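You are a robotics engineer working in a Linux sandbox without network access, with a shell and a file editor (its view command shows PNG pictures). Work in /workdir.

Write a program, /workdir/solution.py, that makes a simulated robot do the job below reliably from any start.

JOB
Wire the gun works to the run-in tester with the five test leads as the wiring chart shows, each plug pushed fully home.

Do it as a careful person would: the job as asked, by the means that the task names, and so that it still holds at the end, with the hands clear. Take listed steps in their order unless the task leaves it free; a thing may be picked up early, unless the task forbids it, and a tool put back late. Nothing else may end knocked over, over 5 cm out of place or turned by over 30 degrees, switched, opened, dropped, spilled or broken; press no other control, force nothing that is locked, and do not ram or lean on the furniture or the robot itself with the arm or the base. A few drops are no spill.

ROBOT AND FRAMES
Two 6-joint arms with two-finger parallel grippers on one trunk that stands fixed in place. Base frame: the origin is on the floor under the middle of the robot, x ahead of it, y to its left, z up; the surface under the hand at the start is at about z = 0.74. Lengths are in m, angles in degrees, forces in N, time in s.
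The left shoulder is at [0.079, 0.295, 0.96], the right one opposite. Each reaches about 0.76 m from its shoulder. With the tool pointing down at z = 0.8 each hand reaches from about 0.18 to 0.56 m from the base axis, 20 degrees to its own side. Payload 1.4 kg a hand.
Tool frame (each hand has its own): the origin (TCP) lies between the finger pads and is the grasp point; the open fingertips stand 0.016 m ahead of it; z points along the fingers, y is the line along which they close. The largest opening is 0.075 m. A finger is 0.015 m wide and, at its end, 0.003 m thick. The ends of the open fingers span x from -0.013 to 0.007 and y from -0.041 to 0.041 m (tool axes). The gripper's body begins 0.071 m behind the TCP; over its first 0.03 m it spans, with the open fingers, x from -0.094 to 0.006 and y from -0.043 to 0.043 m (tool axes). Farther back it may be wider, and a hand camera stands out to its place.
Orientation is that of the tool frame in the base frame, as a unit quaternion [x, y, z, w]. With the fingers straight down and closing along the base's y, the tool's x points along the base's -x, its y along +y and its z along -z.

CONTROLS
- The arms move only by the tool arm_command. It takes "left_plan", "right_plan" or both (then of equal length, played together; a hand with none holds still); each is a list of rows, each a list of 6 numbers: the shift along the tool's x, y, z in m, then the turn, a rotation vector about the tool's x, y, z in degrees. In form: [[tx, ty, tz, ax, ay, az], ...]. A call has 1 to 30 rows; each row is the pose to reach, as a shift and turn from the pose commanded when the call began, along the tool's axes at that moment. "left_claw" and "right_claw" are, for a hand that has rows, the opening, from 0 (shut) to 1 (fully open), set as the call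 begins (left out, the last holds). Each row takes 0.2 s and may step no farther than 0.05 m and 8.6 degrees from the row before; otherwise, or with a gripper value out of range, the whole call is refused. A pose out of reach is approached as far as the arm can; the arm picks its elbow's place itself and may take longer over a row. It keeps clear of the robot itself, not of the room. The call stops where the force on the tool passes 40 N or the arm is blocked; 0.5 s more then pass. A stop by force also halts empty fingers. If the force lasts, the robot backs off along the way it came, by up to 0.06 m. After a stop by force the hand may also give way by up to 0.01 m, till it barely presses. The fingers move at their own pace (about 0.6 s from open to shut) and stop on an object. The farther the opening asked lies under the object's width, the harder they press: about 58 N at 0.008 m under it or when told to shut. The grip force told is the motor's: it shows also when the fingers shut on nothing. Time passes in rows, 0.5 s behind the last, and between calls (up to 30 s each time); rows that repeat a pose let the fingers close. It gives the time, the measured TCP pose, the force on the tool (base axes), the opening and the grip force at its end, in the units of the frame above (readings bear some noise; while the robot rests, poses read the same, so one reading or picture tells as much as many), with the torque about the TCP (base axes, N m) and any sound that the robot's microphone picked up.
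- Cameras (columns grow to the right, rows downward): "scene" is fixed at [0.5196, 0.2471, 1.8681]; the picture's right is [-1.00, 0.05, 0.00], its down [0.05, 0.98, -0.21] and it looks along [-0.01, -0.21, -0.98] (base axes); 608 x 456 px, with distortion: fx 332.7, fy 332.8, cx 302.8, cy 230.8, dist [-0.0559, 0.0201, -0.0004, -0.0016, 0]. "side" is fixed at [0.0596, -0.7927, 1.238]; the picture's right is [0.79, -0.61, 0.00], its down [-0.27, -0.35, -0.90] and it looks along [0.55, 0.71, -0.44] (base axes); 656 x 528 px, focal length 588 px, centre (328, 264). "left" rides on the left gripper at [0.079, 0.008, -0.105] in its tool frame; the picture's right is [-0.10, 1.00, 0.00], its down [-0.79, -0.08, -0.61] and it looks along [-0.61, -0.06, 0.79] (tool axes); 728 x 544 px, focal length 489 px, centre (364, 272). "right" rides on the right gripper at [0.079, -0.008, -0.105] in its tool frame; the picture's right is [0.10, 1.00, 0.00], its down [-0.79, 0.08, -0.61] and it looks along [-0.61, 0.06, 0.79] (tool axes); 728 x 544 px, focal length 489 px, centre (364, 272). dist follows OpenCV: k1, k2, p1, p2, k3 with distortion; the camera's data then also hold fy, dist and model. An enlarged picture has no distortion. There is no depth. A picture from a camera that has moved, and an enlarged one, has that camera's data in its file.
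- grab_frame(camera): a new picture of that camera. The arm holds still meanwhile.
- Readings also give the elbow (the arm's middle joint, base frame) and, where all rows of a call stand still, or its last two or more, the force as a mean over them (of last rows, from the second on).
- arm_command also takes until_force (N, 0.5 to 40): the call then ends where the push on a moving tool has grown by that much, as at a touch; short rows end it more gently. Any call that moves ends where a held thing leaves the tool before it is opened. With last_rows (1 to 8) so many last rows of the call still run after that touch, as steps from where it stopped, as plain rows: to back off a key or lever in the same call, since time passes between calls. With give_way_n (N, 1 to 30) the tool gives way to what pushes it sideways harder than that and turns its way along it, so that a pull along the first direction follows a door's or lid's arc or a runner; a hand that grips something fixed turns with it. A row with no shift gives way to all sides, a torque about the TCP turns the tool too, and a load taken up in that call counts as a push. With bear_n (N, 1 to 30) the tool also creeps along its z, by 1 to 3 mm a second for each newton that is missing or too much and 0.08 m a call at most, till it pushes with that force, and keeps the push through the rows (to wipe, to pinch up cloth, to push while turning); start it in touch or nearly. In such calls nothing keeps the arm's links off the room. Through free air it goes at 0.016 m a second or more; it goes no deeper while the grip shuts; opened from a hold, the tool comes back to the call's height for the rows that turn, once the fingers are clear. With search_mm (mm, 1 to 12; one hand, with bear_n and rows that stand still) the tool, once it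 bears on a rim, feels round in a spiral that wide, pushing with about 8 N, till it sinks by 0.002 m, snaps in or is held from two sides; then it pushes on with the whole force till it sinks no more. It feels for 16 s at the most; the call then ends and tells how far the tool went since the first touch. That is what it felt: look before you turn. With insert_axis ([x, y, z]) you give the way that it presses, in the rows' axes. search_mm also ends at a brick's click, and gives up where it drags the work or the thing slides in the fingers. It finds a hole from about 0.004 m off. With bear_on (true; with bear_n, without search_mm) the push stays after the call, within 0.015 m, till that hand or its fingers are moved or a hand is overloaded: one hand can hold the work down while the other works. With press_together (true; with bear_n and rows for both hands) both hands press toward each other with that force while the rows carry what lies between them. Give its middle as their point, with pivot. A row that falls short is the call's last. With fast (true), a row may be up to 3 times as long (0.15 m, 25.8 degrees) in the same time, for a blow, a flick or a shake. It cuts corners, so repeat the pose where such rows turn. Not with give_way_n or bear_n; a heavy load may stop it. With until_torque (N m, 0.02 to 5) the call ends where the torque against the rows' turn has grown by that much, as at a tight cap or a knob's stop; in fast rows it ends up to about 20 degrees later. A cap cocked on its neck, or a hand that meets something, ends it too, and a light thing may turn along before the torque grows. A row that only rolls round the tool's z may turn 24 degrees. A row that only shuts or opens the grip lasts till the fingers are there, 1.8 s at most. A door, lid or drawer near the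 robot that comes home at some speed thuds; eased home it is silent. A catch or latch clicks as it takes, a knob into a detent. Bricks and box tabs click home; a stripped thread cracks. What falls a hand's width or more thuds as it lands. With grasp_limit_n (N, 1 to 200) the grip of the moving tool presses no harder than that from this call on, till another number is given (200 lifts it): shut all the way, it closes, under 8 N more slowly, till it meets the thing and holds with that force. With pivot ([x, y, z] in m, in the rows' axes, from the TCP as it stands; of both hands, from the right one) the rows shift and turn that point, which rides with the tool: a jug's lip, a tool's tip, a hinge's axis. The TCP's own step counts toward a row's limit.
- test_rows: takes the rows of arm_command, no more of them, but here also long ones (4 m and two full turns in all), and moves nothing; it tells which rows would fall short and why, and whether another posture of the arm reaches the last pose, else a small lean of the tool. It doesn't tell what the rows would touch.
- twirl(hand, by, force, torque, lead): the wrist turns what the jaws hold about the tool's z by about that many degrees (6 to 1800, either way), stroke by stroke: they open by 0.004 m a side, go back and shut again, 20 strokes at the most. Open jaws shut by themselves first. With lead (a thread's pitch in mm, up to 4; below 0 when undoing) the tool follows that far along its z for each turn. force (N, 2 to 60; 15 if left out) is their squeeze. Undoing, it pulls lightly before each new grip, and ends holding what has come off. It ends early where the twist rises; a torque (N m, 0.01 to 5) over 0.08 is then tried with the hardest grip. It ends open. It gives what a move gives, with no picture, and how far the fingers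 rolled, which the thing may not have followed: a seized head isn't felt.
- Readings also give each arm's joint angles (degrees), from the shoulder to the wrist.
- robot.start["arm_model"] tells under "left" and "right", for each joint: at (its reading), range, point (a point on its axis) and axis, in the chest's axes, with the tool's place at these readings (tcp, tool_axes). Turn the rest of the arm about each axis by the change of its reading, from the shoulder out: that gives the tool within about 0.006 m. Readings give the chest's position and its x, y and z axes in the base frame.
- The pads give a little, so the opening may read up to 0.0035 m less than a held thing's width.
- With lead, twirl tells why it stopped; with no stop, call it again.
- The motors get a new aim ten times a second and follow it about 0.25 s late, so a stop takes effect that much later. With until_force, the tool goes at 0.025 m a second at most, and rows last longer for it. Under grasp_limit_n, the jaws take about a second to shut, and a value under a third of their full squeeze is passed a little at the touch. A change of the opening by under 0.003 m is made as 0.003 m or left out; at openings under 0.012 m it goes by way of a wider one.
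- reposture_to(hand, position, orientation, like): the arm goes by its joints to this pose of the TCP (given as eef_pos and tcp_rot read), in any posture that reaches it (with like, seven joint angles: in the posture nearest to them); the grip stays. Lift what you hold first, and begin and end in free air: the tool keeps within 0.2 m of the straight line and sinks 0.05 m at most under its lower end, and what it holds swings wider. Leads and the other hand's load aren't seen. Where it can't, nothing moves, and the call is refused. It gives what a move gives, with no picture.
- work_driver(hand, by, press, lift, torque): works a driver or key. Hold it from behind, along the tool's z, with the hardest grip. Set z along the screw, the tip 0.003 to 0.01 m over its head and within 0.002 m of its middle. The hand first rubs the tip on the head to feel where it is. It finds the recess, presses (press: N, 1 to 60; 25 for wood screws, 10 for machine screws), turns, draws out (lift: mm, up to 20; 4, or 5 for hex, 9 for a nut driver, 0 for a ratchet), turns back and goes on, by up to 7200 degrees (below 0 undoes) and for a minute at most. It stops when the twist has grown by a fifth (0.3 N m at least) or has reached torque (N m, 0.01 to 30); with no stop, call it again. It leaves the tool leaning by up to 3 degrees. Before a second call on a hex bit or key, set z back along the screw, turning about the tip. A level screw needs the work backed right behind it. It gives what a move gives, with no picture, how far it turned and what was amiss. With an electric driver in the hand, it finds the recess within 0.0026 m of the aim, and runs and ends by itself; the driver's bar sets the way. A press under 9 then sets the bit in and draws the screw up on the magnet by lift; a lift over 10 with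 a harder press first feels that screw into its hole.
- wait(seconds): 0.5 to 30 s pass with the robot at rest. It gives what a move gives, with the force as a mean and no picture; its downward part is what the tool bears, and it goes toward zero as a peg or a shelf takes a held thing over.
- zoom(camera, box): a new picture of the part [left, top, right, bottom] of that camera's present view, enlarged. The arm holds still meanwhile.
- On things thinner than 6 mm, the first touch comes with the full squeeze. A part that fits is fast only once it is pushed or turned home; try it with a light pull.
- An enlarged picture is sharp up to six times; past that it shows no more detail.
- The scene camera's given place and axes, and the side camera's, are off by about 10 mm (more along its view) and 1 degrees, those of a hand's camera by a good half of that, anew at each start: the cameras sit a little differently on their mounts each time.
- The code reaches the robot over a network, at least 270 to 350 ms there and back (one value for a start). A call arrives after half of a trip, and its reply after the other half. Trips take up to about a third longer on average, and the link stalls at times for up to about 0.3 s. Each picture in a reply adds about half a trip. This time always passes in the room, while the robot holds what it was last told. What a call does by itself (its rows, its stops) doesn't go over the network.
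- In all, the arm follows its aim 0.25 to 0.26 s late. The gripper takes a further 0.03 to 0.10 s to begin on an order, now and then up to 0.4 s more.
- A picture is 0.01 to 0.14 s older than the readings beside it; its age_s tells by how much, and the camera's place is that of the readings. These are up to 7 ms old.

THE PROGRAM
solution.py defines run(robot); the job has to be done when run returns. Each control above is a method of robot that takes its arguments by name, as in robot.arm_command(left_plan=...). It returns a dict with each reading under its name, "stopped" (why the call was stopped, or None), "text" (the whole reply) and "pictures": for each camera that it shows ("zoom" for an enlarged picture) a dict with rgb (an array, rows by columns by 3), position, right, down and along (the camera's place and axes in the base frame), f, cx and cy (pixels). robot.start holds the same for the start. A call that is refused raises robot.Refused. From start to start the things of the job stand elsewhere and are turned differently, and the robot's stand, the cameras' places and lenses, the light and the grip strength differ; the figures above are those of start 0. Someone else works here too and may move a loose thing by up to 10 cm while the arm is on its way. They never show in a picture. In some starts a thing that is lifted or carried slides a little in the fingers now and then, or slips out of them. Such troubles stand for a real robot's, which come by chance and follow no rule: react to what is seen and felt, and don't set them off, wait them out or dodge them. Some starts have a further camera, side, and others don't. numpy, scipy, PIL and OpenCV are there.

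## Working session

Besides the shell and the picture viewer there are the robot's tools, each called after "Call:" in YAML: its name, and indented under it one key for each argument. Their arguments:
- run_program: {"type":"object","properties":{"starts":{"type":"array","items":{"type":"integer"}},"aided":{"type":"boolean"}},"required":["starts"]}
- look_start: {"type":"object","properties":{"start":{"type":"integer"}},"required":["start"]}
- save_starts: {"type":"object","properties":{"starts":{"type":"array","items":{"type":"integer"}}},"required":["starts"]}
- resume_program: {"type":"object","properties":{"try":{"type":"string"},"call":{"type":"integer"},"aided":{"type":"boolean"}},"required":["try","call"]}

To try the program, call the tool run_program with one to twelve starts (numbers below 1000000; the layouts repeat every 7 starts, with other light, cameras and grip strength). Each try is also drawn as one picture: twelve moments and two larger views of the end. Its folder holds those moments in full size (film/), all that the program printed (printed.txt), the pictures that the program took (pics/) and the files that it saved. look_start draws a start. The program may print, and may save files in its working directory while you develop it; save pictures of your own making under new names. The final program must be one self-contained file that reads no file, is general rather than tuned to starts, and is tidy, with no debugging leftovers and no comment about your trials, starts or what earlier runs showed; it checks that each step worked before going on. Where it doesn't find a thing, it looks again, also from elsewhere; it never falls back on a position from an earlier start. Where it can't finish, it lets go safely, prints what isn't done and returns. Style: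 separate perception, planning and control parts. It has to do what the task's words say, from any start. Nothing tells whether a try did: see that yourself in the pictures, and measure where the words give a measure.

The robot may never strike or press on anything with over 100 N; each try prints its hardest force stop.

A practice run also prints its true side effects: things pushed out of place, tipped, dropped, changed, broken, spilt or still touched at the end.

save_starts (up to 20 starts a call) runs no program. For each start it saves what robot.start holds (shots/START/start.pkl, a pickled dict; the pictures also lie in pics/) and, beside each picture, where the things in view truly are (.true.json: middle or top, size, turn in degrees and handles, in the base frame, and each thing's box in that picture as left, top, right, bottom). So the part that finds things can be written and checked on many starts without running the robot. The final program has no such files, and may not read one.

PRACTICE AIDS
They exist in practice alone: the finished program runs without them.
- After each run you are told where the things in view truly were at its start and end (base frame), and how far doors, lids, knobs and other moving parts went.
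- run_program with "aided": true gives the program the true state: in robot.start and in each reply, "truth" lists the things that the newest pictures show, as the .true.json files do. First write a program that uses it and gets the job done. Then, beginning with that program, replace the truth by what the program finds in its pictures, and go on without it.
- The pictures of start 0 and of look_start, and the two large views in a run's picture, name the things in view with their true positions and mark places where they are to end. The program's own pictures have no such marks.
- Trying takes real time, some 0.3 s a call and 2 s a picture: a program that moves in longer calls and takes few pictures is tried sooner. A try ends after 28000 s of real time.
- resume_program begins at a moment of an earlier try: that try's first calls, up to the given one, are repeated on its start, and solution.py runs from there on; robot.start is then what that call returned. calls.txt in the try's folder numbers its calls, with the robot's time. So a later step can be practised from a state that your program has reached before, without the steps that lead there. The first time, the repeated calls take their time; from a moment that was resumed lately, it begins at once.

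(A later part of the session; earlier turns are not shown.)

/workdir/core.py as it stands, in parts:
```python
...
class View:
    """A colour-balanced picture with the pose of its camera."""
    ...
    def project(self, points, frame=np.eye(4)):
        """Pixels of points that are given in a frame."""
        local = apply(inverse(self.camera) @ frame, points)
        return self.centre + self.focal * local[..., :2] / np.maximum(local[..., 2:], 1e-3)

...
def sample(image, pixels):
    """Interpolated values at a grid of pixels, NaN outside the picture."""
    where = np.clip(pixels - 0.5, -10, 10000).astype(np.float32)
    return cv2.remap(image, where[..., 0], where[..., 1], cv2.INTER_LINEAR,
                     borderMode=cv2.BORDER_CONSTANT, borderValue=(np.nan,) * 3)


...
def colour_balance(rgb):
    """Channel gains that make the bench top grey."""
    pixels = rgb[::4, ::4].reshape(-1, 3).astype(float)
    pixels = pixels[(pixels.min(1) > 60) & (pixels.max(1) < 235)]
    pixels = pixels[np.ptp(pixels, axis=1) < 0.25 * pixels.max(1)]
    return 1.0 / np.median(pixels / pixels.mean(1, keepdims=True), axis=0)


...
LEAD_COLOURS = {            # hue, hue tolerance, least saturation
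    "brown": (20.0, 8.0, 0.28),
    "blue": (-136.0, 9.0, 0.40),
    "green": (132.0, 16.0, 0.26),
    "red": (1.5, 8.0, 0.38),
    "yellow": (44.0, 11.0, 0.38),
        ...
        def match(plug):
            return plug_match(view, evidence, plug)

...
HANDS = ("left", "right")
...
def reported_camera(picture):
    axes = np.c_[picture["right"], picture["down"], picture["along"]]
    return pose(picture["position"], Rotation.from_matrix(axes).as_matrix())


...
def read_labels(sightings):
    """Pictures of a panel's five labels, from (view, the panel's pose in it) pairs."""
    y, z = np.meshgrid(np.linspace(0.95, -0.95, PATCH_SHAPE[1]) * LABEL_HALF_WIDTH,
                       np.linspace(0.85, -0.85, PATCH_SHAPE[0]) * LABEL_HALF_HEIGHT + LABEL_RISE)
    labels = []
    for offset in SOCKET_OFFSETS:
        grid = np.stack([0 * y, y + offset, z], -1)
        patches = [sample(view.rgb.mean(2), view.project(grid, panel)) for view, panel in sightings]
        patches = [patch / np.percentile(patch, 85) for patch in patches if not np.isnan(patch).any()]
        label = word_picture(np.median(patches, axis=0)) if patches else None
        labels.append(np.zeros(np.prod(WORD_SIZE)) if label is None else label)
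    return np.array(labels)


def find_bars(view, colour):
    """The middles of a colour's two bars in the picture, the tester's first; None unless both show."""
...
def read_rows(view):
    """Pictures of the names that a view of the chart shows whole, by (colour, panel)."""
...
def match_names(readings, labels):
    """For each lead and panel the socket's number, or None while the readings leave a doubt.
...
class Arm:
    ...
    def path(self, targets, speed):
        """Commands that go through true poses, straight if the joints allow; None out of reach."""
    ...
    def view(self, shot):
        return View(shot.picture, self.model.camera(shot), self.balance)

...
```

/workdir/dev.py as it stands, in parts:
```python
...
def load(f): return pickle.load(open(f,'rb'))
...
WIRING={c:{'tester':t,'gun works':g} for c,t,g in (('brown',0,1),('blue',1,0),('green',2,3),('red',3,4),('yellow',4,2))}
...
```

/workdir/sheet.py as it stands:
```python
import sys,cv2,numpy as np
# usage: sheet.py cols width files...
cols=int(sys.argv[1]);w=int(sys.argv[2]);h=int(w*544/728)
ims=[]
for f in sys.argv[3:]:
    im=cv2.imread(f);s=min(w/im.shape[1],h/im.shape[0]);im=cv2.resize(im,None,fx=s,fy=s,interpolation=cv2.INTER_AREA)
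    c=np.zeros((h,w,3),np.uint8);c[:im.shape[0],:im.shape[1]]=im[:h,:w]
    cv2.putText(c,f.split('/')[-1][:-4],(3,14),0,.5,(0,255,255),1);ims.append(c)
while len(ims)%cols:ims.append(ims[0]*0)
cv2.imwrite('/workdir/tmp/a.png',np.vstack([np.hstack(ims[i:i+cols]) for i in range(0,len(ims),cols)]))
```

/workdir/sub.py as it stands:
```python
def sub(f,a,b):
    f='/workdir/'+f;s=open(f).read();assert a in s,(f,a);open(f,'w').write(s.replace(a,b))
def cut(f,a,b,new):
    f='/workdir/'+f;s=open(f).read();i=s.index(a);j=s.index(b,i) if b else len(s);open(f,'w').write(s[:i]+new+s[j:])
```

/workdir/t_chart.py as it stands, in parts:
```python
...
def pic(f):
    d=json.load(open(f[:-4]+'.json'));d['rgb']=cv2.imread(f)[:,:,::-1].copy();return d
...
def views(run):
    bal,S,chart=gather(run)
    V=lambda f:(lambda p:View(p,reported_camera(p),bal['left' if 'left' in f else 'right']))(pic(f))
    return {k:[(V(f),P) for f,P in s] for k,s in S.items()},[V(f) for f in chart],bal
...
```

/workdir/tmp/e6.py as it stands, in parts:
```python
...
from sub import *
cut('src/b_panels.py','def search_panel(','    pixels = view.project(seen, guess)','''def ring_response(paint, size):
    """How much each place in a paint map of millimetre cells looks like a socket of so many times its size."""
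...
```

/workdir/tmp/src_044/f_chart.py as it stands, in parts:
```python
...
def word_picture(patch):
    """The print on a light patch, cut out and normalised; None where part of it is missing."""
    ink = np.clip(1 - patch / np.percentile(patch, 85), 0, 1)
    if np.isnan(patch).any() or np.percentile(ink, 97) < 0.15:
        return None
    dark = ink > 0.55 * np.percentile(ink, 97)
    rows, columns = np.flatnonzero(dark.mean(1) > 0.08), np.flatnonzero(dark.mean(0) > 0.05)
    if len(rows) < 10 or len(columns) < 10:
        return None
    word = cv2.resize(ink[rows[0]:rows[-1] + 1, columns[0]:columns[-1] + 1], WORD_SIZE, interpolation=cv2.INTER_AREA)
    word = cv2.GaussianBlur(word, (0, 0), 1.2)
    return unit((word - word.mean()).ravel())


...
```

View /workdir/tmp/a.png

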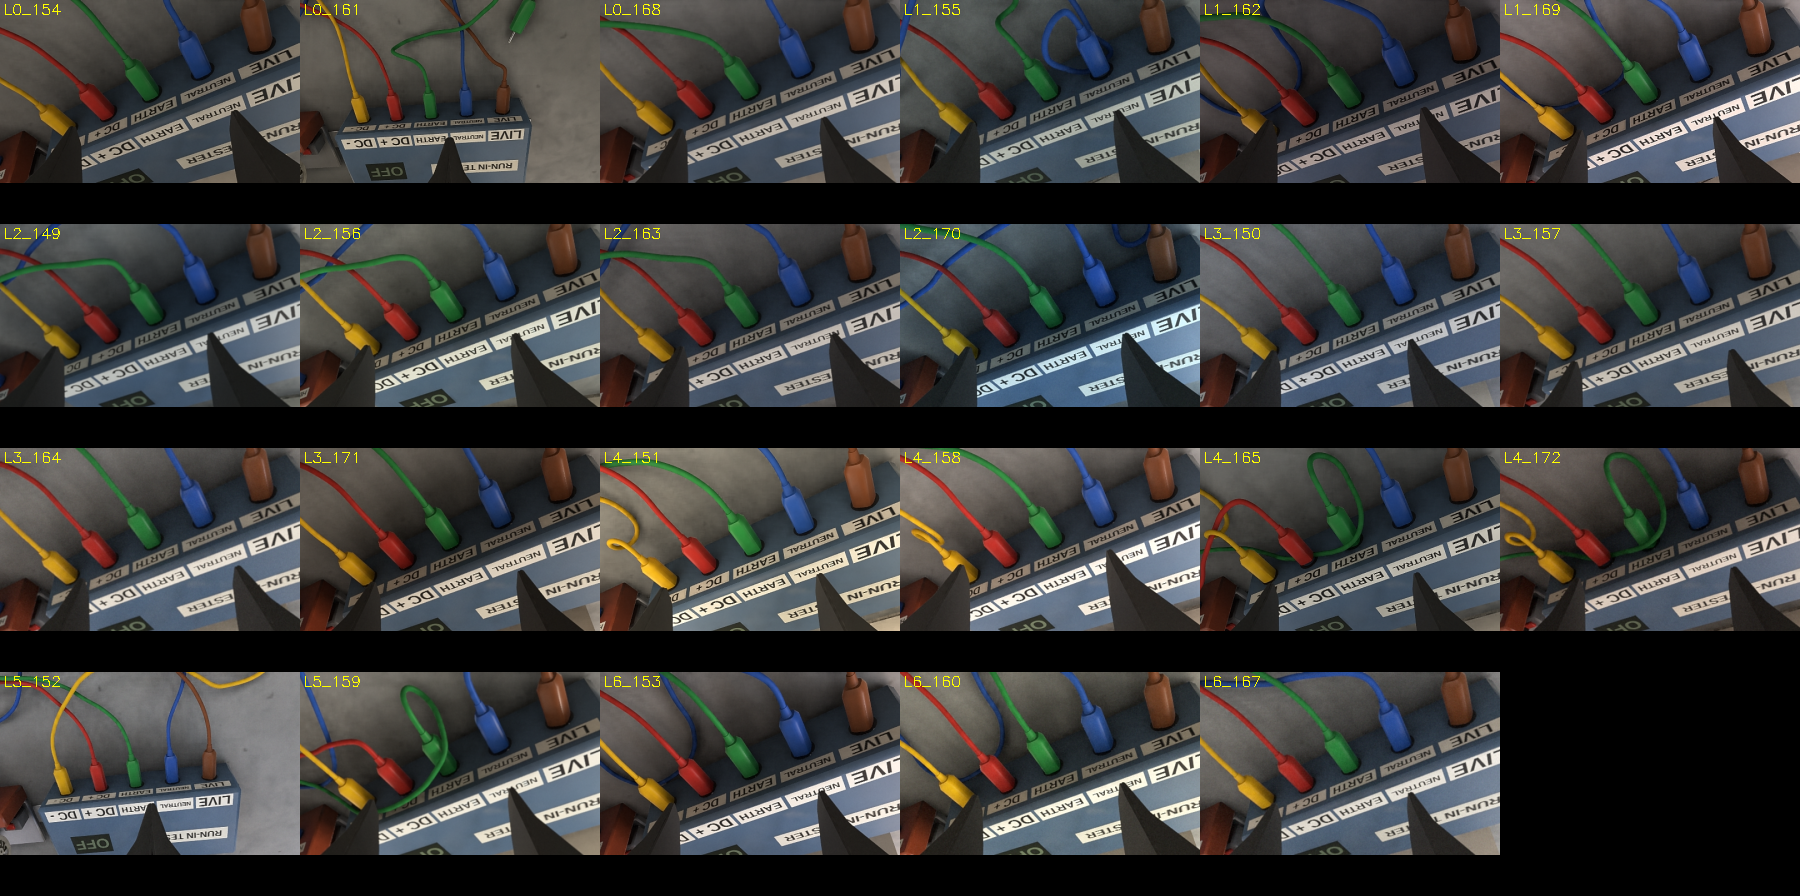

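```bash
cd /workdir && P=runs/041_start159/pics; python3 - <<'EOF' > tmp/l.txt
import sys,json,glob,os,numpy as np
run='/workdir/runs/041_start159'
fs=sorted(glob.glob(run+'/pics/*.json'),key=lambda f:int(os.path.basename(f).split('_')[0]))
import cv2
z=[]
for i,f in enumerate(fs):
    d=json.load(open(f))
    if 'zoom' in f:
        r=np.array([0.467,0.125,0.776])-np.array(d['position']);zz=r@d['along']
        u=d['cx']+d['f']*(r@d['right'])/zz;v=d['cy']+d['f']*(r@d['down'])/zz
        if abs(u-364)<150 and abs(v-272)<150: z.append(i)
i=z[0]
L=[f[:-5]+'.png' for f in fs[i-12:i+45] if 'zoom' not in f]
print(' '.join(L[:30]))
EOF
python3 sheet.py 6 300 $(cat tmp/l.txt); grep -h STEP runs/040_start141/log.txt | cut -c1-150
```

```text
STEP drag blue left [0.4118 0.2389] -178 True 22 -> [0.29 0.52] [167, 156, 150, 145, 126, 117, 121] t 135.3
STEP plug_in blue left [0.2935 0.5182] 113 tester t 208.4
STEP pull blue left [0.3934 0.308 ] 111 False 3 -> [0.42 0.22] [107, 91] t 302.1
STEP pull blue left [0.4545 0.3085] 133 True 33 -> [0.42 0.22] [155, -158] t 362.4
STEP pull blue left [0.475  0.2817] 85 False -8 -> [0.38 0.34] [106, 96] t 405.3
STEP pull blue left [0.4314 0.2908] -139 True 12 -> [0.4 0.2] [-129, -98] t 448.3
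STEP drag blue left [0.4238 0.0121] -151 False 3 -> [ 0.33 -0.1 ] [-154, -157, -154, -136, -97] t 491.7
STEP drag blue left [ 0.3497 -0.0398] -132 True 3 -> [ 0.29 -0.16] [-129, -126, -126, -130] t 545.2
STEP plug_in blue left [ 0.2946 -0.156 ] -136 gun works t 588.0
STEP drag brown right [ 0.4211 -0.3136] -169 True 22 -> [ 0.41 -0.14] [174, 162, 155, 135, 113, 102] t 662.7
STEP drag brown left [ 0.4089 -0.1403] 105 True 33 -> [ 0.29 -0.04] [130, 126, 98] t 728.2
STEP plug_in brown right [ 0.2939 -0.0434] 99 gun works t 764.9
STEP drag brown right [ 0.2696 -0.4423] -138 True 3 -> [ 0.31 -0.08] [-161, 172, 147, 127, 105, 108] t 824.5
STEP plug_in brown right [ 0.3106 -0.0812] 106 tester t 863.1
STEP drag red right [ 0.4098 -0.4227] 145 True 3 -> [ 0.41 -0.2 ] [134, 127, 106, 83] t 938.4
STEP drag red right [ 0.3933 -0.2042] 122 False 3 -> [ 0.31 -0.08] [127, 124, 97] t 994.4
STEP plug_in red right [ 0.3072 -0.0837] 102 gun works t 1028.3
STEP pull red right [ 0.3682 -0.4732] 58 True 3 -> [ 0.3 -0.4] [80, 71] t 1133.3
STEP drag red right [ 0.2419 -0.4415] -163 True 3 -> [ 0.35 -0.14] [169, 141, 118, 101, 91, 96] t 1177.8
STEP plug_in red right [ 0.3498 -0.1415] 85 tester t 1215.2
STEP drag yellow left [0.3606 0.4651] -163 True 3 -> [0.43 0.28] [-145, -132, -100, -70] t 1297.8
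STEP drag yellow left [0.4196 0.2733] -114 False 3 -> [0.55 0.32] [-116, -90, -32] t 1371.8
STEP plug_in yellow left [0.5381 0.3117] -71 tester t 1404.2
STEP plug_in yellow left [0.4253 0.5296] 93 gun works t 1470.6
STEP drag green left [0.3903 0.4495] 139 True 3 -> [0.51 0.56] [129, 98, 97] t 1544.1
STEP drag green left [0.3899 0.4496] 138 True 3 -> [0.49 0.56] [134, 102, 98] t 1588.8
STEP drag green left [0.3944 0.4719] 171 True 3 -> [0.51 0.56] [153, 139, 122, 101, 97] t 1620.9
STEP drag green left [0.5087 0.5638] 110 True 3 -> [0.31 0.2 ] [141, 170, -169, -155, -147, -119, -89] t 1668.2
STEP drag green left [0.2982 0.2012] -125 True 3 -> [0.33 0.06] [-125, -110, -104, -108] t 1727.2
STEP plug_in green left [0.3294 0.0627] -105 tester t 1759.3
STEP plug_in green left [0.3225 0.4459] 92 gun works t 1814.8
```

View /workdir/tmp/a.png

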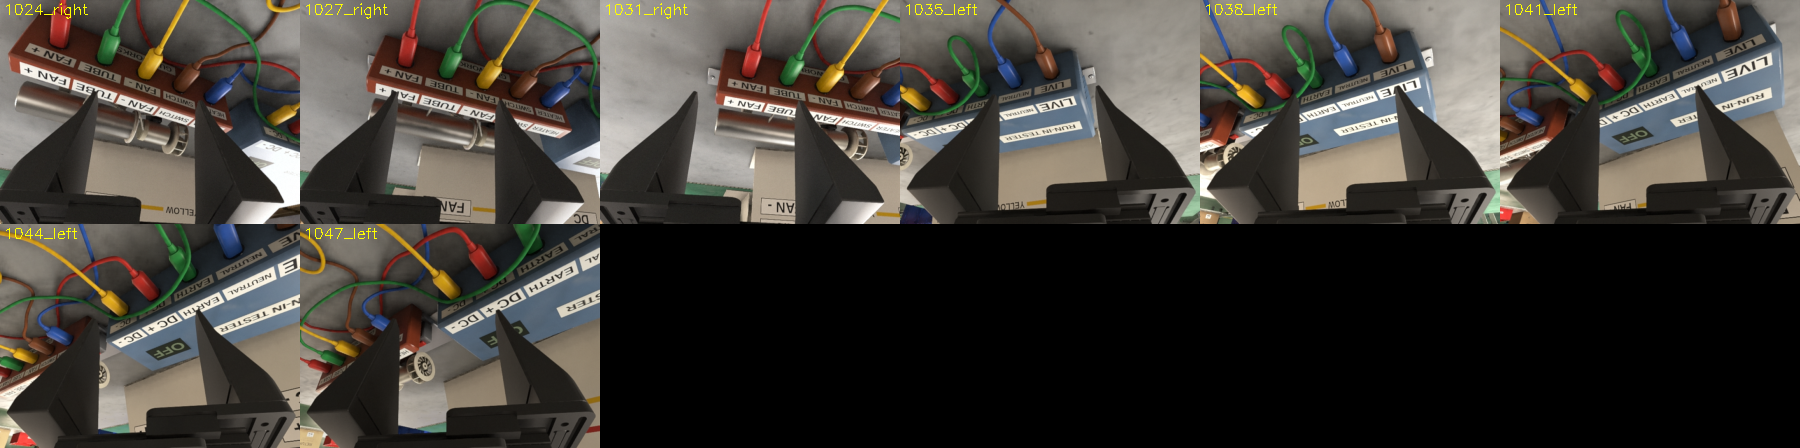

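```bash
cd /workdir && python3 - <<'EOF'
import re,glob
Y={'brown':(.213,-.111),'blue':(.169,-.067),'green':(.125,-.199),'red':(.081,-.243),'yellow':(.037,-.155)}
for run in sorted(glob.glob('runs/040_start*'),key=lambda r:int(r.split('start')[1])%7):
    first={};out=[]
    for l in open(run+'/log.txt'):
        m=re.match(r'STEP plug_in (\w+) (\w+) \[\s*(\S+)\s+(\S+?)\s*\] (\S+) (tester|gun works)',l)
        if not m: continue
        c,h,x,y,yaw,k=m.groups();x=float(x);y=float(y);g=Y[c][k!='tester'];a=Y[c][k=='tester']
        if c in first and first[c]!=k:
            past=(y-a)*(g-a)<0
            out.append(f"{'*' if past else ''}{c[:2]}:{h[0]}({x:.2f},{y:.2f})>{k[0]}")
        first.setdefault(c,k)
    print(int(run.split('start')[1])%7,run[-3:],' '.join(out))
EOF
cat st.sh; ls runs/040_start144/*.state | head -50 | xargs -n1 basename | tr '\n' ' '
```

```text
0 140 bl:l(0.39,0.10)>g br:r(0.35,-0.08)>t *re:r(0.32,-0.51)>t gr:l(0.29,-0.12)>g *ye:l(0.40,0.43)>g
0 147 bl:l(0.39,0.10)>g br:r(0.35,-0.08)>t gr:l(0.39,0.04)>g re:r(0.30,-0.10)>t *ye:l(0.42,0.52)>g
1 141 bl:l(0.29,-0.16)>g br:r(0.31,-0.08)>t re:r(0.35,-0.14)>t *ye:l(0.43,0.53)>g *gr:l(0.32,0.45)>g
1 148 br:r(0.33,-0.08)>t re:r(0.33,-0.12)>t *ye:l(0.30,0.51)>g *gr:l(0.29,0.18)>g *bl:l(0.51,0.54)>g
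2 142 br:r(0.35,-0.06)>t bl:l(0.38,-0.02)>g re:r(0.41,-0.40)>g *ye:l(0.37,0.38)>g *gr:l(0.48,0.34)>g *gr:l(0.48,0.34)>g
3 143 br:r(0.33,-0.07)>t bl:l(0.34,0.04)>g gr:r(0.42,0.01)>g *re:r(0.51,-0.56)>t *ye:l(0.45,0.51)>g
4 144 bl:l(0.42,0.05)>g br:r(0.29,-0.02)>t *gr:l(0.36,0.44)>g *re:r(0.40,-0.56)>t *ye:l(0.36,0.27)>g
4 137 bl:l(0.37,-0.02)>g br:r(0.29,-0.01)>t *gr:l(0.54,0.38)>g re:r(0.36,-0.12)>t *ye:l(0.36,0.25)>g
5 145 *bl:l(0.28,0.53)>g br:r(0.30,0.13)>t *re:r(0.43,-0.55)>t gr:l(0.31,0.10)>g *ye:l(0.32,0.54)>g
5 138 bl:l(0.40,0.02)>g br:r(0.36,-0.03)>t re:r(0.41,-0.39)>g *gr:l(0.27,0.16)>g *ye:l(0.31,0.40)>g
6 139 bl:l(0.29,-0.15)>g *re:r(0.41,-0.50)>t gr:l(0.33,0.08)>g *br:r(0.39,-0.30)>t *ye:l(0.36,0.52)>g
6 146 bl:l(0.38,-0.09)>g *re:r(0.40,-0.52)>t *br:r(0.40,-0.29)>t gr:l(0.33,0.12)>g *ye:l(0.37,0.52)>g
#!/bin/bash
# steps only
for r in "$@"; do echo "== $r"; awk '/^STATE/{c=$5} /^STEP/{sub(/STEP/,c);gsub(/ +/," ");gsub(/\[ /,"[");gsub(/ \]/,"]");sub(/ \[[-0-9, ]*\] t/," t");sub(/ t [0-9.]*$/,"");printf "\n%s",$0} /> entered/{n++;printf " e%s",($3=="["?$4:$3)} /> pressed/{printf " P%d%s",$3,($4=="heard:"?"!":"")} /> gap/{printf " g%s%s",($6=="["?$7:$6),($4<=0.3?"?":"")} /^PRINT/{sub(/PRINT (Trying again, as the)?/,"");printf " <%s>",$0} /^[a-zA-Z.]*(Error|Setback|Unfinished|Refused|Interrupt)/{printf "\n%s",$0} /^END/{printf "\n%s",$0}' runs/$r/log.txt | sed -E 's/ e\[/ e/g;s/ g\[/ g/g;s/(0\.[0-9]{2})[0-9]+/\1/g;s/plug_in/IN/;s/ left/ L/g;s/ right/ R/g;s/True /r/;s/False /f/;s/gun works/gun/g;s/hand was stopped on its way/stopped/g;s/is no longer where it was/gone/g;s/cannot be made out/unseen/g;s/Left for later, as/LATER/g;s/0\.([0-9]{2})/.\1/g'; echo; done
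s108.state s123.state s163.state s214.state s241.state s259.state s296.state s313.state s360.state s386.state s401.state s437.state s484.state s509.state s524.state s565.state s616.state s641.state s667.state s682.state s737.state s760.state s80.state survey.state 
```

Call:
save_starts:
  starts: [500,501,502,503,504,505,506,507,508,509,510,511,512,513,514,515,516,517,518,519]

```text
shots/500: start.pkl, pics/000_scene.true.json, pics/000_right.true.json, pics/000_left.true.json, pics/000_side.true.json
shots/501: start.pkl, pics/000_scene.true.json, pics/000_right.true.json, pics/000_left.true.json, pics/000_side.true.json
shots/502: start.pkl, pics/000_scene.true.json, pics/000_right.true.json, pics/000_left.true.json, pics/000_side.true.json
shots/503: start.pkl, pics/000_scene.true.json, pics/000_right.true.json, pics/000_left.true.json, pics/000_side.true.json
shots/504: start.pkl, pics/000_scene.true.json, pics/000_right.true.json, pics/000_left.true.json, pics/000_side.true.json
shots/505: start.pkl, pics/000_scene.true.json, pics/000_right.true.json, pics/000_left.true.json, pics/000_side.true.json
shots/506: start.pkl, pics/000_scene.true.json, pics/000_right.true.json, pics/000_left.true.json, pics/000_side.true.json
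shots/507: start.pkl, pics/000_scene.true.json, pics/000_right.true.json, pics/000_left.true.json, pics/000_side.true.json
shots/508: start.pkl, pics/000_scene.true.json, pics/000_right.true.json, pics/000_left.true.json, pics/000_side.true.json
shots/509: start.pkl, pics/000_scene.true.json, pics/000_right.true.json, pics/000_left.true.json, pics/000_side.true.json
shots/510: start.pkl, pics/000_scene.true.json, pics/000_right.true.json, pics/000_left.true.json, pics/000_side.true.json
shots/511: start.pkl, pics/000_scene.true.json, pics/000_right.true.json, pics/000_left.true.json, pics/000_side.true.json
shots/512: start.pkl, pics/000_scene.true.json, pics/000_right.true.json, pics/000_left.true.json, pics/000_side.true.json
shots/513: start.pkl, pics/000_scene.true.json, pics/000_right.true.json, pics/000_left.true.json, pics/000_side.true.json
shots/514: start.pkl, pics/000_scene.true.json, pics/000_right.true.json, pics/000_left.true.json, pics/000_side.true.json
shots/515: start.pkl, pics/000_scene.true.json, pics/000_right.true.json, pics/000_left.true.json, pics/000_side.true.json
shots/516: start.pkl, pics/000_scene.true.json, pics/000_right.true.json, pics/000_left.true.json, pics/000_side.true.json
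shots/517: start.pkl, pics/000_scene.true.json, pics/000_right.true.json, pics/000_left.true.json, pics/000_side.true.json
shots/518: start.pkl, pics/000_scene.true.json, pics/000_right.true.json, pics/000_left.true.json, pics/000_side.true.json
shots/519: start.pkl, pics/000_scene.true.json, pics/000_right.true.json, pics/000_left.true.json, pics/000_side.true.json
```

```bash
cd /workdir && export OMP_NUM_THREADS=1 && cat > t_bal.py <<'EOF'
import glob,json,os
from core import *
from t_chart import pic
np.set_printoptions(precision=2,suppress=True,linewidth=200)
seen={}
for d in sorted(glob.glob('shots/*'))+sorted(glob.glob('runs/*')):
    n=int(d.split('start')[-1].split('/')[-1]) if d.split('start')[-1].split('/')[-1].isdigit() else None
    if n is not None and os.path.exists(d+'/pics/000_left.png') and n not in seen: seen[n]=d
R=[]
for n,d in seen.items():
    for h in HANDS:
        p=pic(f'{d}/pics/000_{h}.png');v=View(p,reported_camera(p),1.0)
        g=np.stack(np.meshgrid(np.arange(.26,.44,.004),np.arange(-.4,.4,.004),[.74]),-1)[:,:,0]
        px=sample(cv2.blur(v.rgb,(3,3)),v.project(g)).reshape(-1,3);px=px[np.isfinite(px).all(1)];px=px[px.max(1)>60]
        m=np.median(px,0);gain=1/np.median(px/px.mean(1,keepdims=True),0)
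        R.append((np.ptp(m)/m.max(),n,h,m,gain,colour_balance(p['rgb']),len(px)))
R.sort(key=lambda r:-r[0]);print(len(R))
for r in R[:14]+R[-3:]: print(round(r[0],2),*r[1:])
print(np.percentile([r[3].mean() for r in R],[0,2,10,50,90,98,100]))
EOF
python3 t_bal.py
```

```text
224
0.31 166 right [151.61 125.14 104.87] [0.84 1.02 1.21] [0.97 1.01 1.02] 4995
0.24 119 left [132.25 113.1  100.9 ] [0.87 1.02 1.14] [0.88 1.02 1.14] 3756
0.23 516 left [142.15 123.13 109.2 ] [0.88 1.01 1.14] [0.88 1.01 1.14] 3948
0.2 170 left [107.28 125.02 134.53] [1.14 0.98 0.91] [1.12 0.98 0.92] 3883
0.19 504 right [128.91 118.27 104.89] [0.91 0.99 1.12] [0.91 0.99 1.12] 6201
0.18 504 left [122.36 109.95  99.83] [0.9  1.01 1.11] [0.9  1.01 1.12] 2190
0.18 147 right [131.13 121.22 107.64] [0.91 0.99 1.12] [0.91 0.99 1.12] 6237
0.18 18 right [142.06 128.18 116.65] [0.91 1.01 1.1 ] [0.91 1.01 1.1 ] 6246
0.18 147 left [116.86 109.54  96.05] [0.92 0.98 1.12] [0.92 0.98 1.12] 2208
0.18 123 left [122.71 111.91 100.88] [0.91 1.   1.11] [0.91 1.   1.11] 4046
0.17 16 left [134.2  121.82 110.76] [0.91 1.   1.1 ] [0.91 1.   1.11] 4215
0.17 142 left [132.34 120.64 109.52] [0.91 1.   1.1 ] [0.91 1.   1.1 ] 5361
0.17 119 right [126.83 116.65 105.51] [0.92 1.   1.1 ] [0.92 1.   1.1 ] 6254
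0.17 5 right [134.6  122.6  112.17] [0.91 1.   1.1 ] [0.91 1.01 1.1 ] 4798
0.01 4 right [133.33 133.69 132.57] [1.   1.   1.01] [1.   1.   1.01] 2899
0.01 130 right [132.89 133.7  133.48] [1. 1. 1.] [1. 1. 1.] 2899
0.01 152 left [153.06 153.13 153.91] [1. 1. 1.] [1. 1. 1.] 2325
[ 88.59  95.55 103.21 120.03 143.45 157.87 173.89]
```

```bash
cd /workdir && export OMP_NUM_THREADS=1 && cp -r src tmp/src_044b && python3 - <<'EOF'
from sub import *
sub('src/b_panels.py','''    pixels = pixels[np.ptp(pixels, axis=1) < 0.25 * pixels.max(1)]
    return 1.0 / np.median(pixels / pixels.mean(1, keepdims=True), axis=0)
''','''    gains = np.ones(3)
    for saturation in (0.5, 0.25, 0.25):
        grey = pixels[np.ptp(pixels * gains, axis=1) < saturation * (pixels * gains).max(1)]
        gains = 1.0 / np.median(grey / grey.mean(1, keepdims=True), axis=0)
    return gains
''')
sub('src/f_chart.py','''    """Pictures of a panel's five labels, from (view, the panel's pose in it) pairs."""
''','''    """Pictures of a panel's five labels, from (view, the panel's pose in it) pairs.

    They are taken from each pixel's brightest colour, in which a lead across a label hardly shows.
    """
''')
sub('src/f_chart.py','patches = [sample(view.rgb.mean(2), view.project(grid, panel))','patches = [sample(view.rgb.max(2), view.project(grid, panel))')
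EOF
./build.sh; rm tmp/ch_044*; python3 t_chart.py runs/044_start166 | cut -c1-250 | head -8; cp tmp/a.png tmp/b.png
cat > t_bal2.py <<'EOF'
import glob,json,os
from core import *
from t_chart import pic
np.set_printoptions(precision=3,suppress=True,linewidth=200)
def old(rgb):
    pixels = rgb[::4, ::4].reshape(-1, 3).astype(float)
    pixels = pixels[(pixels.min(1) > 60) & (pixels.max(1) < 235)]
    pixels = pixels[np.ptp(pixels, axis=1) < 0.25 * pixels.max(1)]
    return 1.0 / np.median(pixels / pixels.mean(1, keepdims=True), axis=0)
for d in sorted(glob.glob('runs/04[14]_*')):
    for h in HANDS:
        fs=sorted(glob.glob(f'{d}/pics/*{h}.png'),key=lambda f:int(os.path.basename(f).split('_')[0]))
        p=pic(fs[0]);v=View(p,reported_camera(p),1.0)
        g=np.stack(np.meshgrid(np.arange(.26,.44,.004),np.arange(-.4,.4,.004),[.74]),-1)[:,:,0]
        px=sample(cv2.blur(v.rgb,(3,3)),v.project(g)).reshape(-1,3);px=px[np.isfinite(px).all(1)];px=px[px.max(1)>60]
        gain=1/np.median(px/px.mean(1,keepdims=True),0)
        I=[pic(f)['rgb'] for f in fs[1:14]]
        print(d[-3:],h[0],gain,'old',np.median([old(i) for i in I[1:]],0)-gain,'new',np.median([colour_balance(i) for i in I[1:]],0)-gain,'first',colour_balance(I[0])-gain)
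EOF
python3 t_bal2.py
```

```text
{'left': array([0.97, 0.97, 1.08]), 'right': array([0.83, 1.02, 1.23])} {'tester': 12, 'gun works': 16}
names tester [0.92 0.05 0.96 0.98 0.  ]
{'brown': True, 'blue': True, 'green': True, 'red': True, 'yellow': True} 9 None
names tester [0.92 0.05 0.96 0.98 0.  ]
{'brown': False, 'blue': False, 'green': True, 'red': True, 'yellow': True} 0 None
names tester [0.93 0.05 0.96 0.98 0.  ]
{'brown': True, 'blue': True, 'green': True, 'red': True, 'yellow': False} 7 None
names tester [0.93 0.05 0.96 0.98 0.  ]
149 l [1.025 0.988 0.987] old [-0.008 -0.003  0.008] new [-0.008 -0.003  0.007] first [-0.028 -0.004  0.032]
149 r [0.992 0.991 1.018] old [-0.01 -0.    0.01] new [-0.01 -0.    0.01] first [-0.012  0.001  0.011]
150 l [1.039 1.006 0.958] old [-0.018 -0.003  0.018] new [-0.017 -0.004  0.017] first [-0.028 -0.006  0.029]
150 r [1.036 0.997 0.97 ] old [-0.019 -0.005  0.019] new [-0.019 -0.004  0.018] first [-0.043 -0.007  0.044]
151 l [0.933 0.981 1.101] old [-0.001  0.001  0.001] new [-0.003  0.     0.005] first [-0.002  0.001  0.003]
151 r [0.947 0.982 1.08 ] old [-0.006 -0.     0.007] new [-0.007 -0.001  0.009] first [-0.015 -0.     0.019]
152 l [1.002 1.002 0.997] old [-0.01  -0.002  0.012] new [-0.011 -0.002  0.012] first [-0.007 -0.     0.006]
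152 r [0.989 1.007 1.005] old [-0.012 -0.003  0.012] new [-0.013 -0.003  0.013] first [-0.034 -0.007  0.045]
153 l [0.96  1.008 1.036] old [-0.015 -0.003  0.022] new [-0.02  -0.004  0.028] first [-0.041 -0.005  0.064]
153 r [0.975 1.017 1.01 ] old [-0.019 -0.003  0.022] new [-0.02  -0.003  0.024] first [-0.046 -0.006  0.061]
154 l [0.95  0.99  1.067] old [-0.008  0.001  0.009] new [-0.011  0.     0.016] first [-0.026 -0.001  0.038]
154 r [0.964 0.993 1.047] old [-0.014 -0.001  0.016] new [-0.014 -0.001  0.018] first [-0.035 -0.002  0.048]
155 l [1.032 0.977 0.993] old [-0.01   0.001  0.01 ] new [-0.01   0.001  0.01 ] first [-0.013  0.001  0.012]
155 r [0.989 0.978 1.034] old [-0.011  0.     0.013] new [-0.011 -0.     0.013] first [-0.028  0.002  0.032]
156 l [0.972 0.977 1.056] old [-0.008 -0.     0.01 ] new [-0.01  -0.001  0.013] first [-0.013 -0.001  0.017]
156 r [0.945 0.973 1.093] old [-0.005  0.001  0.006] new [-0.009 -0.001  0.013] first [-0.015 -0.001  0.021]
157 l [0.982 0.999 1.02 ] old [-0.013 -0.003  0.019] new [-0.014 -0.003  0.021] first [-0.024 -0.003  0.033]
157 r [0.972 0.997 1.034] old [-0.011 -0.002  0.015] new [-0.012 -0.002  0.015] first [-0.033 -0.004  0.044]
158 l [0.952 1.003 1.05 ] old [-0.011  0.001  0.013] new [-0.012  0.     0.016] first [-0.015  0.001  0.019]
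158 r [0.928 1.003 1.08 ] old [-0.008  0.     0.011] new [-0.013 -0.     0.018] first [-0.025  0.     0.037]
159 l [0.954 0.99  1.062] old [-0.006 -0.     0.01 ] new [-0.009 -0.001  0.013] first [-0.004 -0.001  0.007]
159 r [0.978 0.997 1.026] old [-0.018 -0.001  0.02 ] new [-0.019 -0.001  0.021] first [-0.038 -0.002  0.052]
160 l [0.951 0.978 1.081] old [-0.003  0.003  0.003] new [-0.01   0.002  0.013] first [-0.033  0.002  0.047]
160 r [0.94  0.986 1.086] old [-0.005  0.001  0.007] new [-0.011  0.001  0.015] first [-0.051  0.001  0.077]
161 l [0.945 0.987 1.077] old [-0.006  0.001  0.008] new [-0.008  0.     0.012] first [-0.018  0.     0.026]
161 r [0.976 0.994 1.032] old [-0.01  -0.001  0.012] new [-0.01  -0.001  0.013] first [-0.033 -0.001  0.042]
162 l [0.954 1.024 1.026] old [-0.01  -0.     0.012] new [-0.01  -0.     0.012] first [-0.014 -0.001  0.018]
162 r [0.988 1.006 1.006] old [-0.013 -0.001  0.015] new [-0.014 -0.001  0.016] first [-0.032 -0.001  0.039]
163 l [0.983 1.004 1.013] old [-0.014 -0.004  0.018] new [-0.014 -0.004  0.019] first [-0.025 -0.004  0.03 ]
163 r [0.996 0.994 1.01 ] old [-0.008 -0.002  0.009] new [-0.009 -0.002  0.009] first [-0.013 -0.002  0.014]
164 l [0.969 0.998 1.035] old [-0.007 -0.001  0.008] new [-0.009 -0.002  0.011] first [-0.023 -0.004  0.032]
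164 r [0.994 1.    1.006] old [-0.016 -0.004  0.018] new [-0.017 -0.004  0.019] first [-0.046 -0.006  0.062]
165 l [0.988 0.991 1.022] old [-0.01  -0.001  0.013] new [-0.011 -0.001  0.014] first [-0.012 -0.001  0.015]
165 r [0.963 0.995 1.045] old [-0.012 -0.001  0.014] new [-0.012 -0.001  0.015] first [-0.022 -0.002  0.026]
166 l [0.977 0.968 1.061] old [-0.009  0.001  0.012] new [-0.011  0.001  0.015] first [-0.006  0.001  0.009]
166 r [0.839 1.017 1.213] old [ 0.11  -0.001 -0.171] new [-0.011  0.002  0.022] first [-0.019  0.003  0.04 ]
167 l [0.983 0.996 1.022] old [-0.016  0.     0.02 ] new [-0.017  0.     0.021] first [-0.028  0.     0.032]
167 r [0.972 0.992 1.039] old [-0.019 -0.001  0.026] new [-0.02  -0.001  0.027] first [-0.043 -0.     0.055]
168 l [0.972 1.002 1.028] old [-0.016 -0.002  0.02 ] new [-0.017 -0.002  0.023] first [-0.029 -0.002  0.038]
168 r [0.996 0.993 1.012] old [-0.019 -0.003  0.023] new [-0.019 -0.003  0.024] first [-0.046 -0.004  0.058]
169 l [0.955 1.019 1.029] old [-0.012  0.001  0.015] new [-0.013  0.     0.016] first [-0.015  0.     0.016]
169 r [0.98  1.016 1.004] old [-0.018 -0.003  0.022] new [-0.019 -0.003  0.022] first [-0.037 -0.003  0.045]
170 l [1.142 0.979 0.907] old [-0.024 -0.003  0.017] new [-0.016 -0.003  0.012] first [-0.046 -0.006  0.041]
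170 r [0.983 1.004 1.014] old [-0.006 -0.001  0.006] new [-0.006 -0.001  0.006] first [-0.009 -0.001  0.011]
171 l [0.929 0.995 1.088] old [-0.001  0.001  0.002] new [-0.009  0.001  0.015] first [-0.017  0.     0.026]
171 r [0.924 0.996 1.094] old [-0.001  0.001  0.003] new [-0.007 -0.     0.011] first [-0.038 -0.     0.063]
172 l [0.938 1.01  1.06 ] old [-0.006 -0.001  0.01 ] new [-0.014 -0.002  0.02 ] first [-0.02  -0.001  0.03 ]
172 r [0.955 1.011 1.039] old [-0.012 -0.002  0.017] new [-0.013 -0.002  0.02 ] first [-0.025 -0.002  0.034]
```

```bash
cd /workdir && export OMP_NUM_THREADS=1 && cat > t_chart2.py <<'EOF'
from t_chart import *
S,C,bal=views(sys.argv[1])
raw=[];wp=core.word_picture
def spy(p):
    r=wp(p);raw.append((p,r));return r
core.word_picture=spy
L={k:read_labels(s) for k,s in S.items()};R=[]
core.note=print
for v in C:
    R.append(read_rows(v));print({c:find_bars(v,c) is not None for c in LEAD_COLOURS},len(R[-1]),match_names(R,L) is not None)
T=[]
for p,r in raw[:60]:
    a=np.uint8(np.clip(np.nan_to_num(p/np.nanpercentile(p,85))*220,0,255))
    b=np.zeros((52,100),np.uint8)
    if r is not None: b[16:36,2:98]=np.uint8(np.clip(128-r.reshape(20,96)*3000,0,255))
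    T.append(np.pad(np.hstack([a,b]),2))
while len(T)%5:T.append(T[0]*0)
cv2.imwrite('tmp/a.png',np.vstack([np.hstack(T[i:i+5]) for i in range(0,len(T),5)]))
EOF
python3 t_chart2.py runs/044_start166 | cut -c1-200
```

```text
names tester [0.92 0.05 0.96 0.98 0.  ]
{'brown': True, 'blue': True, 'green': True, 'red': True, 'yellow': True} 9 False
names tester [0.92 0.05 0.96 0.98 0.  ]
{'brown': False, 'blue': False, 'green': True, 'red': True, 'yellow': True} 0 False
names tester [0.93 0.05 0.96 0.98 0.  ]
{'brown': True, 'blue': True, 'green': True, 'red': True, 'yellow': False} 7 False
names tester [0.93 0.05 0.96 0.98 0.  ]
{'brown': True, 'blue': True, 'green': True, 'red': True, 'yellow': True} 9 False
names tester [0.94 0.05 0.96 0.98 0.  ]
{'brown': True, 'blue': True, 'green': True, 'red': True, 'yellow': True} 6 False
names tester [0.94 0.06 0.96 0.98 0.  ]
{'brown': True, 'blue': True, 'green': True, 'red': True, 'yellow': False} 7 False
names tester [ 0.94 -0.07  0.96  0.98  0.96]
names gun works [0.97 0.96 0.94 0.98 0.98]
{'brown': True, 'blue': True, 'green': True, 'red': True, 'yellow': True} 10 True
names tester [ 0.94 -0.07  0.96  0.98  0.97]
names gun works [0.97 0.96 0.94 0.98 0.98]
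{'brown': True, 'blue': True, 'green': True, 'red': True, 'yellow': True} 10 True
names tester [ 0.94 -0.07  0.96  0.98  0.97]
names gun works [0.97 0.96 0.94 0.98 0.98]
{'brown': True, 'blue': True, 'green': True, 'red': True, 'yellow': True} 9 True
names tester [ 0.94 -0.07  0.96  0.98  0.97]
names gun works [0.97 0.96 0.94 0.98 0.98]
{'brown': True, 'blue': True, 'green': True, 'red': True, 'yellow': True} 9 True
names tester [ 0.94 -0.07  0.96  0.98  0.97]
names gun works [0.97 0.96 0.94 0.98 0.98]
{'brown': False, 'blue': True, 'green': True, 'red': True, 'yellow': True} 0 True
names tester [ 0.94 -0.06  0.96  0.98  0.97]
names gun works [0.97 0.96 0.94 0.98 0.98]
{'brown': True, 'blue': True, 'green': True, 'red': True, 'yellow': False} 7 True
```

View /workdir/tmp/a.png

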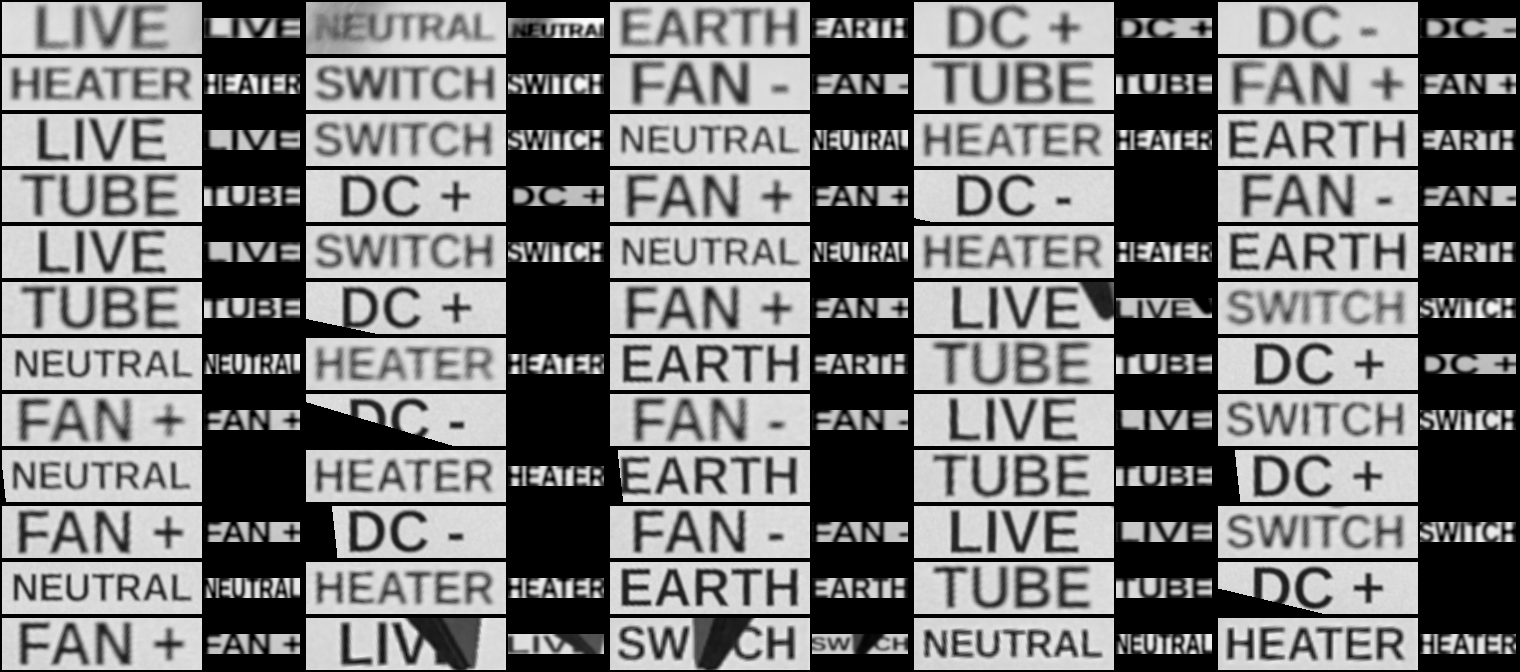

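```bash
cd /workdir && export OMP_NUM_THREADS=1 && python3 - <<'EOF'
from sub import *
cut('src/f_chart.py','    ink = np.clip(1 - patch / np.percentile(patch, 85), 0, 1)','    word = cv2.resize(','''    paper = cv2.morphologyEx(np.nan_to_num(patch), cv2.MORPH_CLOSE, np.ones((17, 17)))
    ink = np.nan_to_num(1 - patch / np.maximum(paper, 1e-3))
    dark = ink > max(0.55 * np.percentile(ink, 97), 0.08)
    rows, columns = np.flatnonzero(dark.mean(1) > 0.08), np.flatnonzero(dark.mean(0) > 0.05)
    if len(rows) < 10 or len(columns) < 10 or np.isnan(patch[max(rows[0] - 2, 0):rows[-1] + 3]).any():
        return None
''')
EOF
./build.sh; python3 t_chart2.py runs/044_start166 | cut -c1-200 | head -6; cat > t_chart3.py <<'EOF'
from t_chart import *
from dev import WIRING
for run in sys.argv[1:]:
    S,C,bal=views(run);L={k:read_labels(s) for k,s in S.items()};R=[];got=None
    notes=[];core.note=lambda *w:notes.append(w)
    for i,v in enumerate(C):
        R.append(read_rows(v));w=match_names(R,L)
        if w: got=(i,w==WIRING);break
    print(run[-3:],int(run[-3:])%7,len(C),got,*[n[2] for n in notes[-2:]],flush=True)
EOF
(python3 t_chart3.py runs/041_* > tmp/c1.txt &  python3 t_chart3.py runs/044_* > tmp/c2.txt; wait); cat tmp/c1.txt tmp/c2.txt
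```

```text
names tester [0.89 0.25 0.96 0.98 0.96]
names gun works [0.94 0.96 0.94 0.98 0.99]
{'brown': True, 'blue': True, 'green': True, 'red': True, 'yellow': True} 10 True
names tester [0.89 0.25 0.96 0.98 0.96]
names gun works [0.94 0.96 0.94 0.98 0.99]
{'brown': False, 'blue': False, 'green': True, 'red': True, 'yellow': True} 0 True
149 2 1 (0, True) [0.89 0.87 0.96 0.96 0.97] [0.12 0.96 0.94 0.94 0.97]
150 3 1 (0, True) [0.78 0.94 0.98 0.98 0.99] [0.74 0.96 0.96 0.97 0.98]
151 4 1 (0, True) [0.99 0.92 0.98 0.98 0.99] [0.98 0.97 0.97 0.98 0.99]
152 5 3 (0, True) [0.98 0.9  0.98 0.99 0.99] [0.98 0.98 0.98 0.99 0.99]
153 6 2 (0, True) [0.86 0.92 0.96 0.97 0.  ] [0.8  0.92 0.92 0.96 0.98]
154 0 2 (1, True) [0.59 0.91 0.97 0.98 0.98] [0.54 0.88 0.85 0.95 0.96]
155 1 1 (0, True) [0.09 0.87 0.98 0.98 0.99] [0.96 0.98 0.98 0.98 0.99]
156 2 1 (0, True) [0.92 0.8  0.97 0.96 0.98] [0.58 0.9  0.77 0.91 0.94]
157 3 1 (0, True) [0.84 0.83 0.98 0.97 0.97] [0.61 0.96 0.96 0.95 0.99]
158 4 1 (0, True) [0.   0.8  0.98 0.99 0.99] [0.   0.97 0.97 0.97 0.99]
159 5 3 (2, True) [0.93 0.61 0.95 0.95 0.95] [0.95 0.95 0.82 0.95 0.97]
160 6 1 (0, True) [0.53 0.88 0.97 0.98 0.97] [0.19 0.87 0.73 0.92 0.94]
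161 0 1 (0, True) [0.97 0.95 0.98 0.98 0.  ] [0.96 0.95 0.96 0.97 0.98]
162 1 1 (0, True) [0.95 0.94 0.98 0.98 0.99] [0.96 0.95 0.95 0.97 0.99]
163 2 1 (0, True) [0.54 0.88 0.98 0.98 0.98] [0.66 0.96 0.97 0.97 0.99]
164 3 1 (0, True) [0.37 0.89 0.97 0.98 0.98] [0.74 0.96 0.94 0.96 0.97]
165 4 1 (0, True) [0.99 0.97 0.97 0.99 0.99] [0.98 0.97 0.98 0.99 0.99]
166 5 12 (0, True) [0.89 0.25 0.96 0.98 0.96] [0.94 0.96 0.94 0.98 0.99]
167 6 3 (0, True) [0.02 0.83 0.96 0.97 0.97] [0.14 0.89 0.82 0.91 0.95]
168 0 2 (0, True) [0.72 0.82 0.95 0.97 0.97] [0.24 0.92 0.87 0.96 0.96]
169 1 1 (0, True) [0.97 0.95 0.98 0.99 0.99] [0.97 0.97 0.97 0.99 0.99]
170 2 1 (0, True) [-0.    0.96  0.97  0.98  0.98] [0.55 0.96 0.95 0.98 0.99]
171 3 1 (0, True) [0.91 0.93 0.97 0.98 0.99] [0.93 0.93 0.94 0.97 0.98]
172 4 1 (0, True) [0.07 0.92 0.97 0.98 0.97] [0.96 0.96 0.95 0.95 0.99]
```

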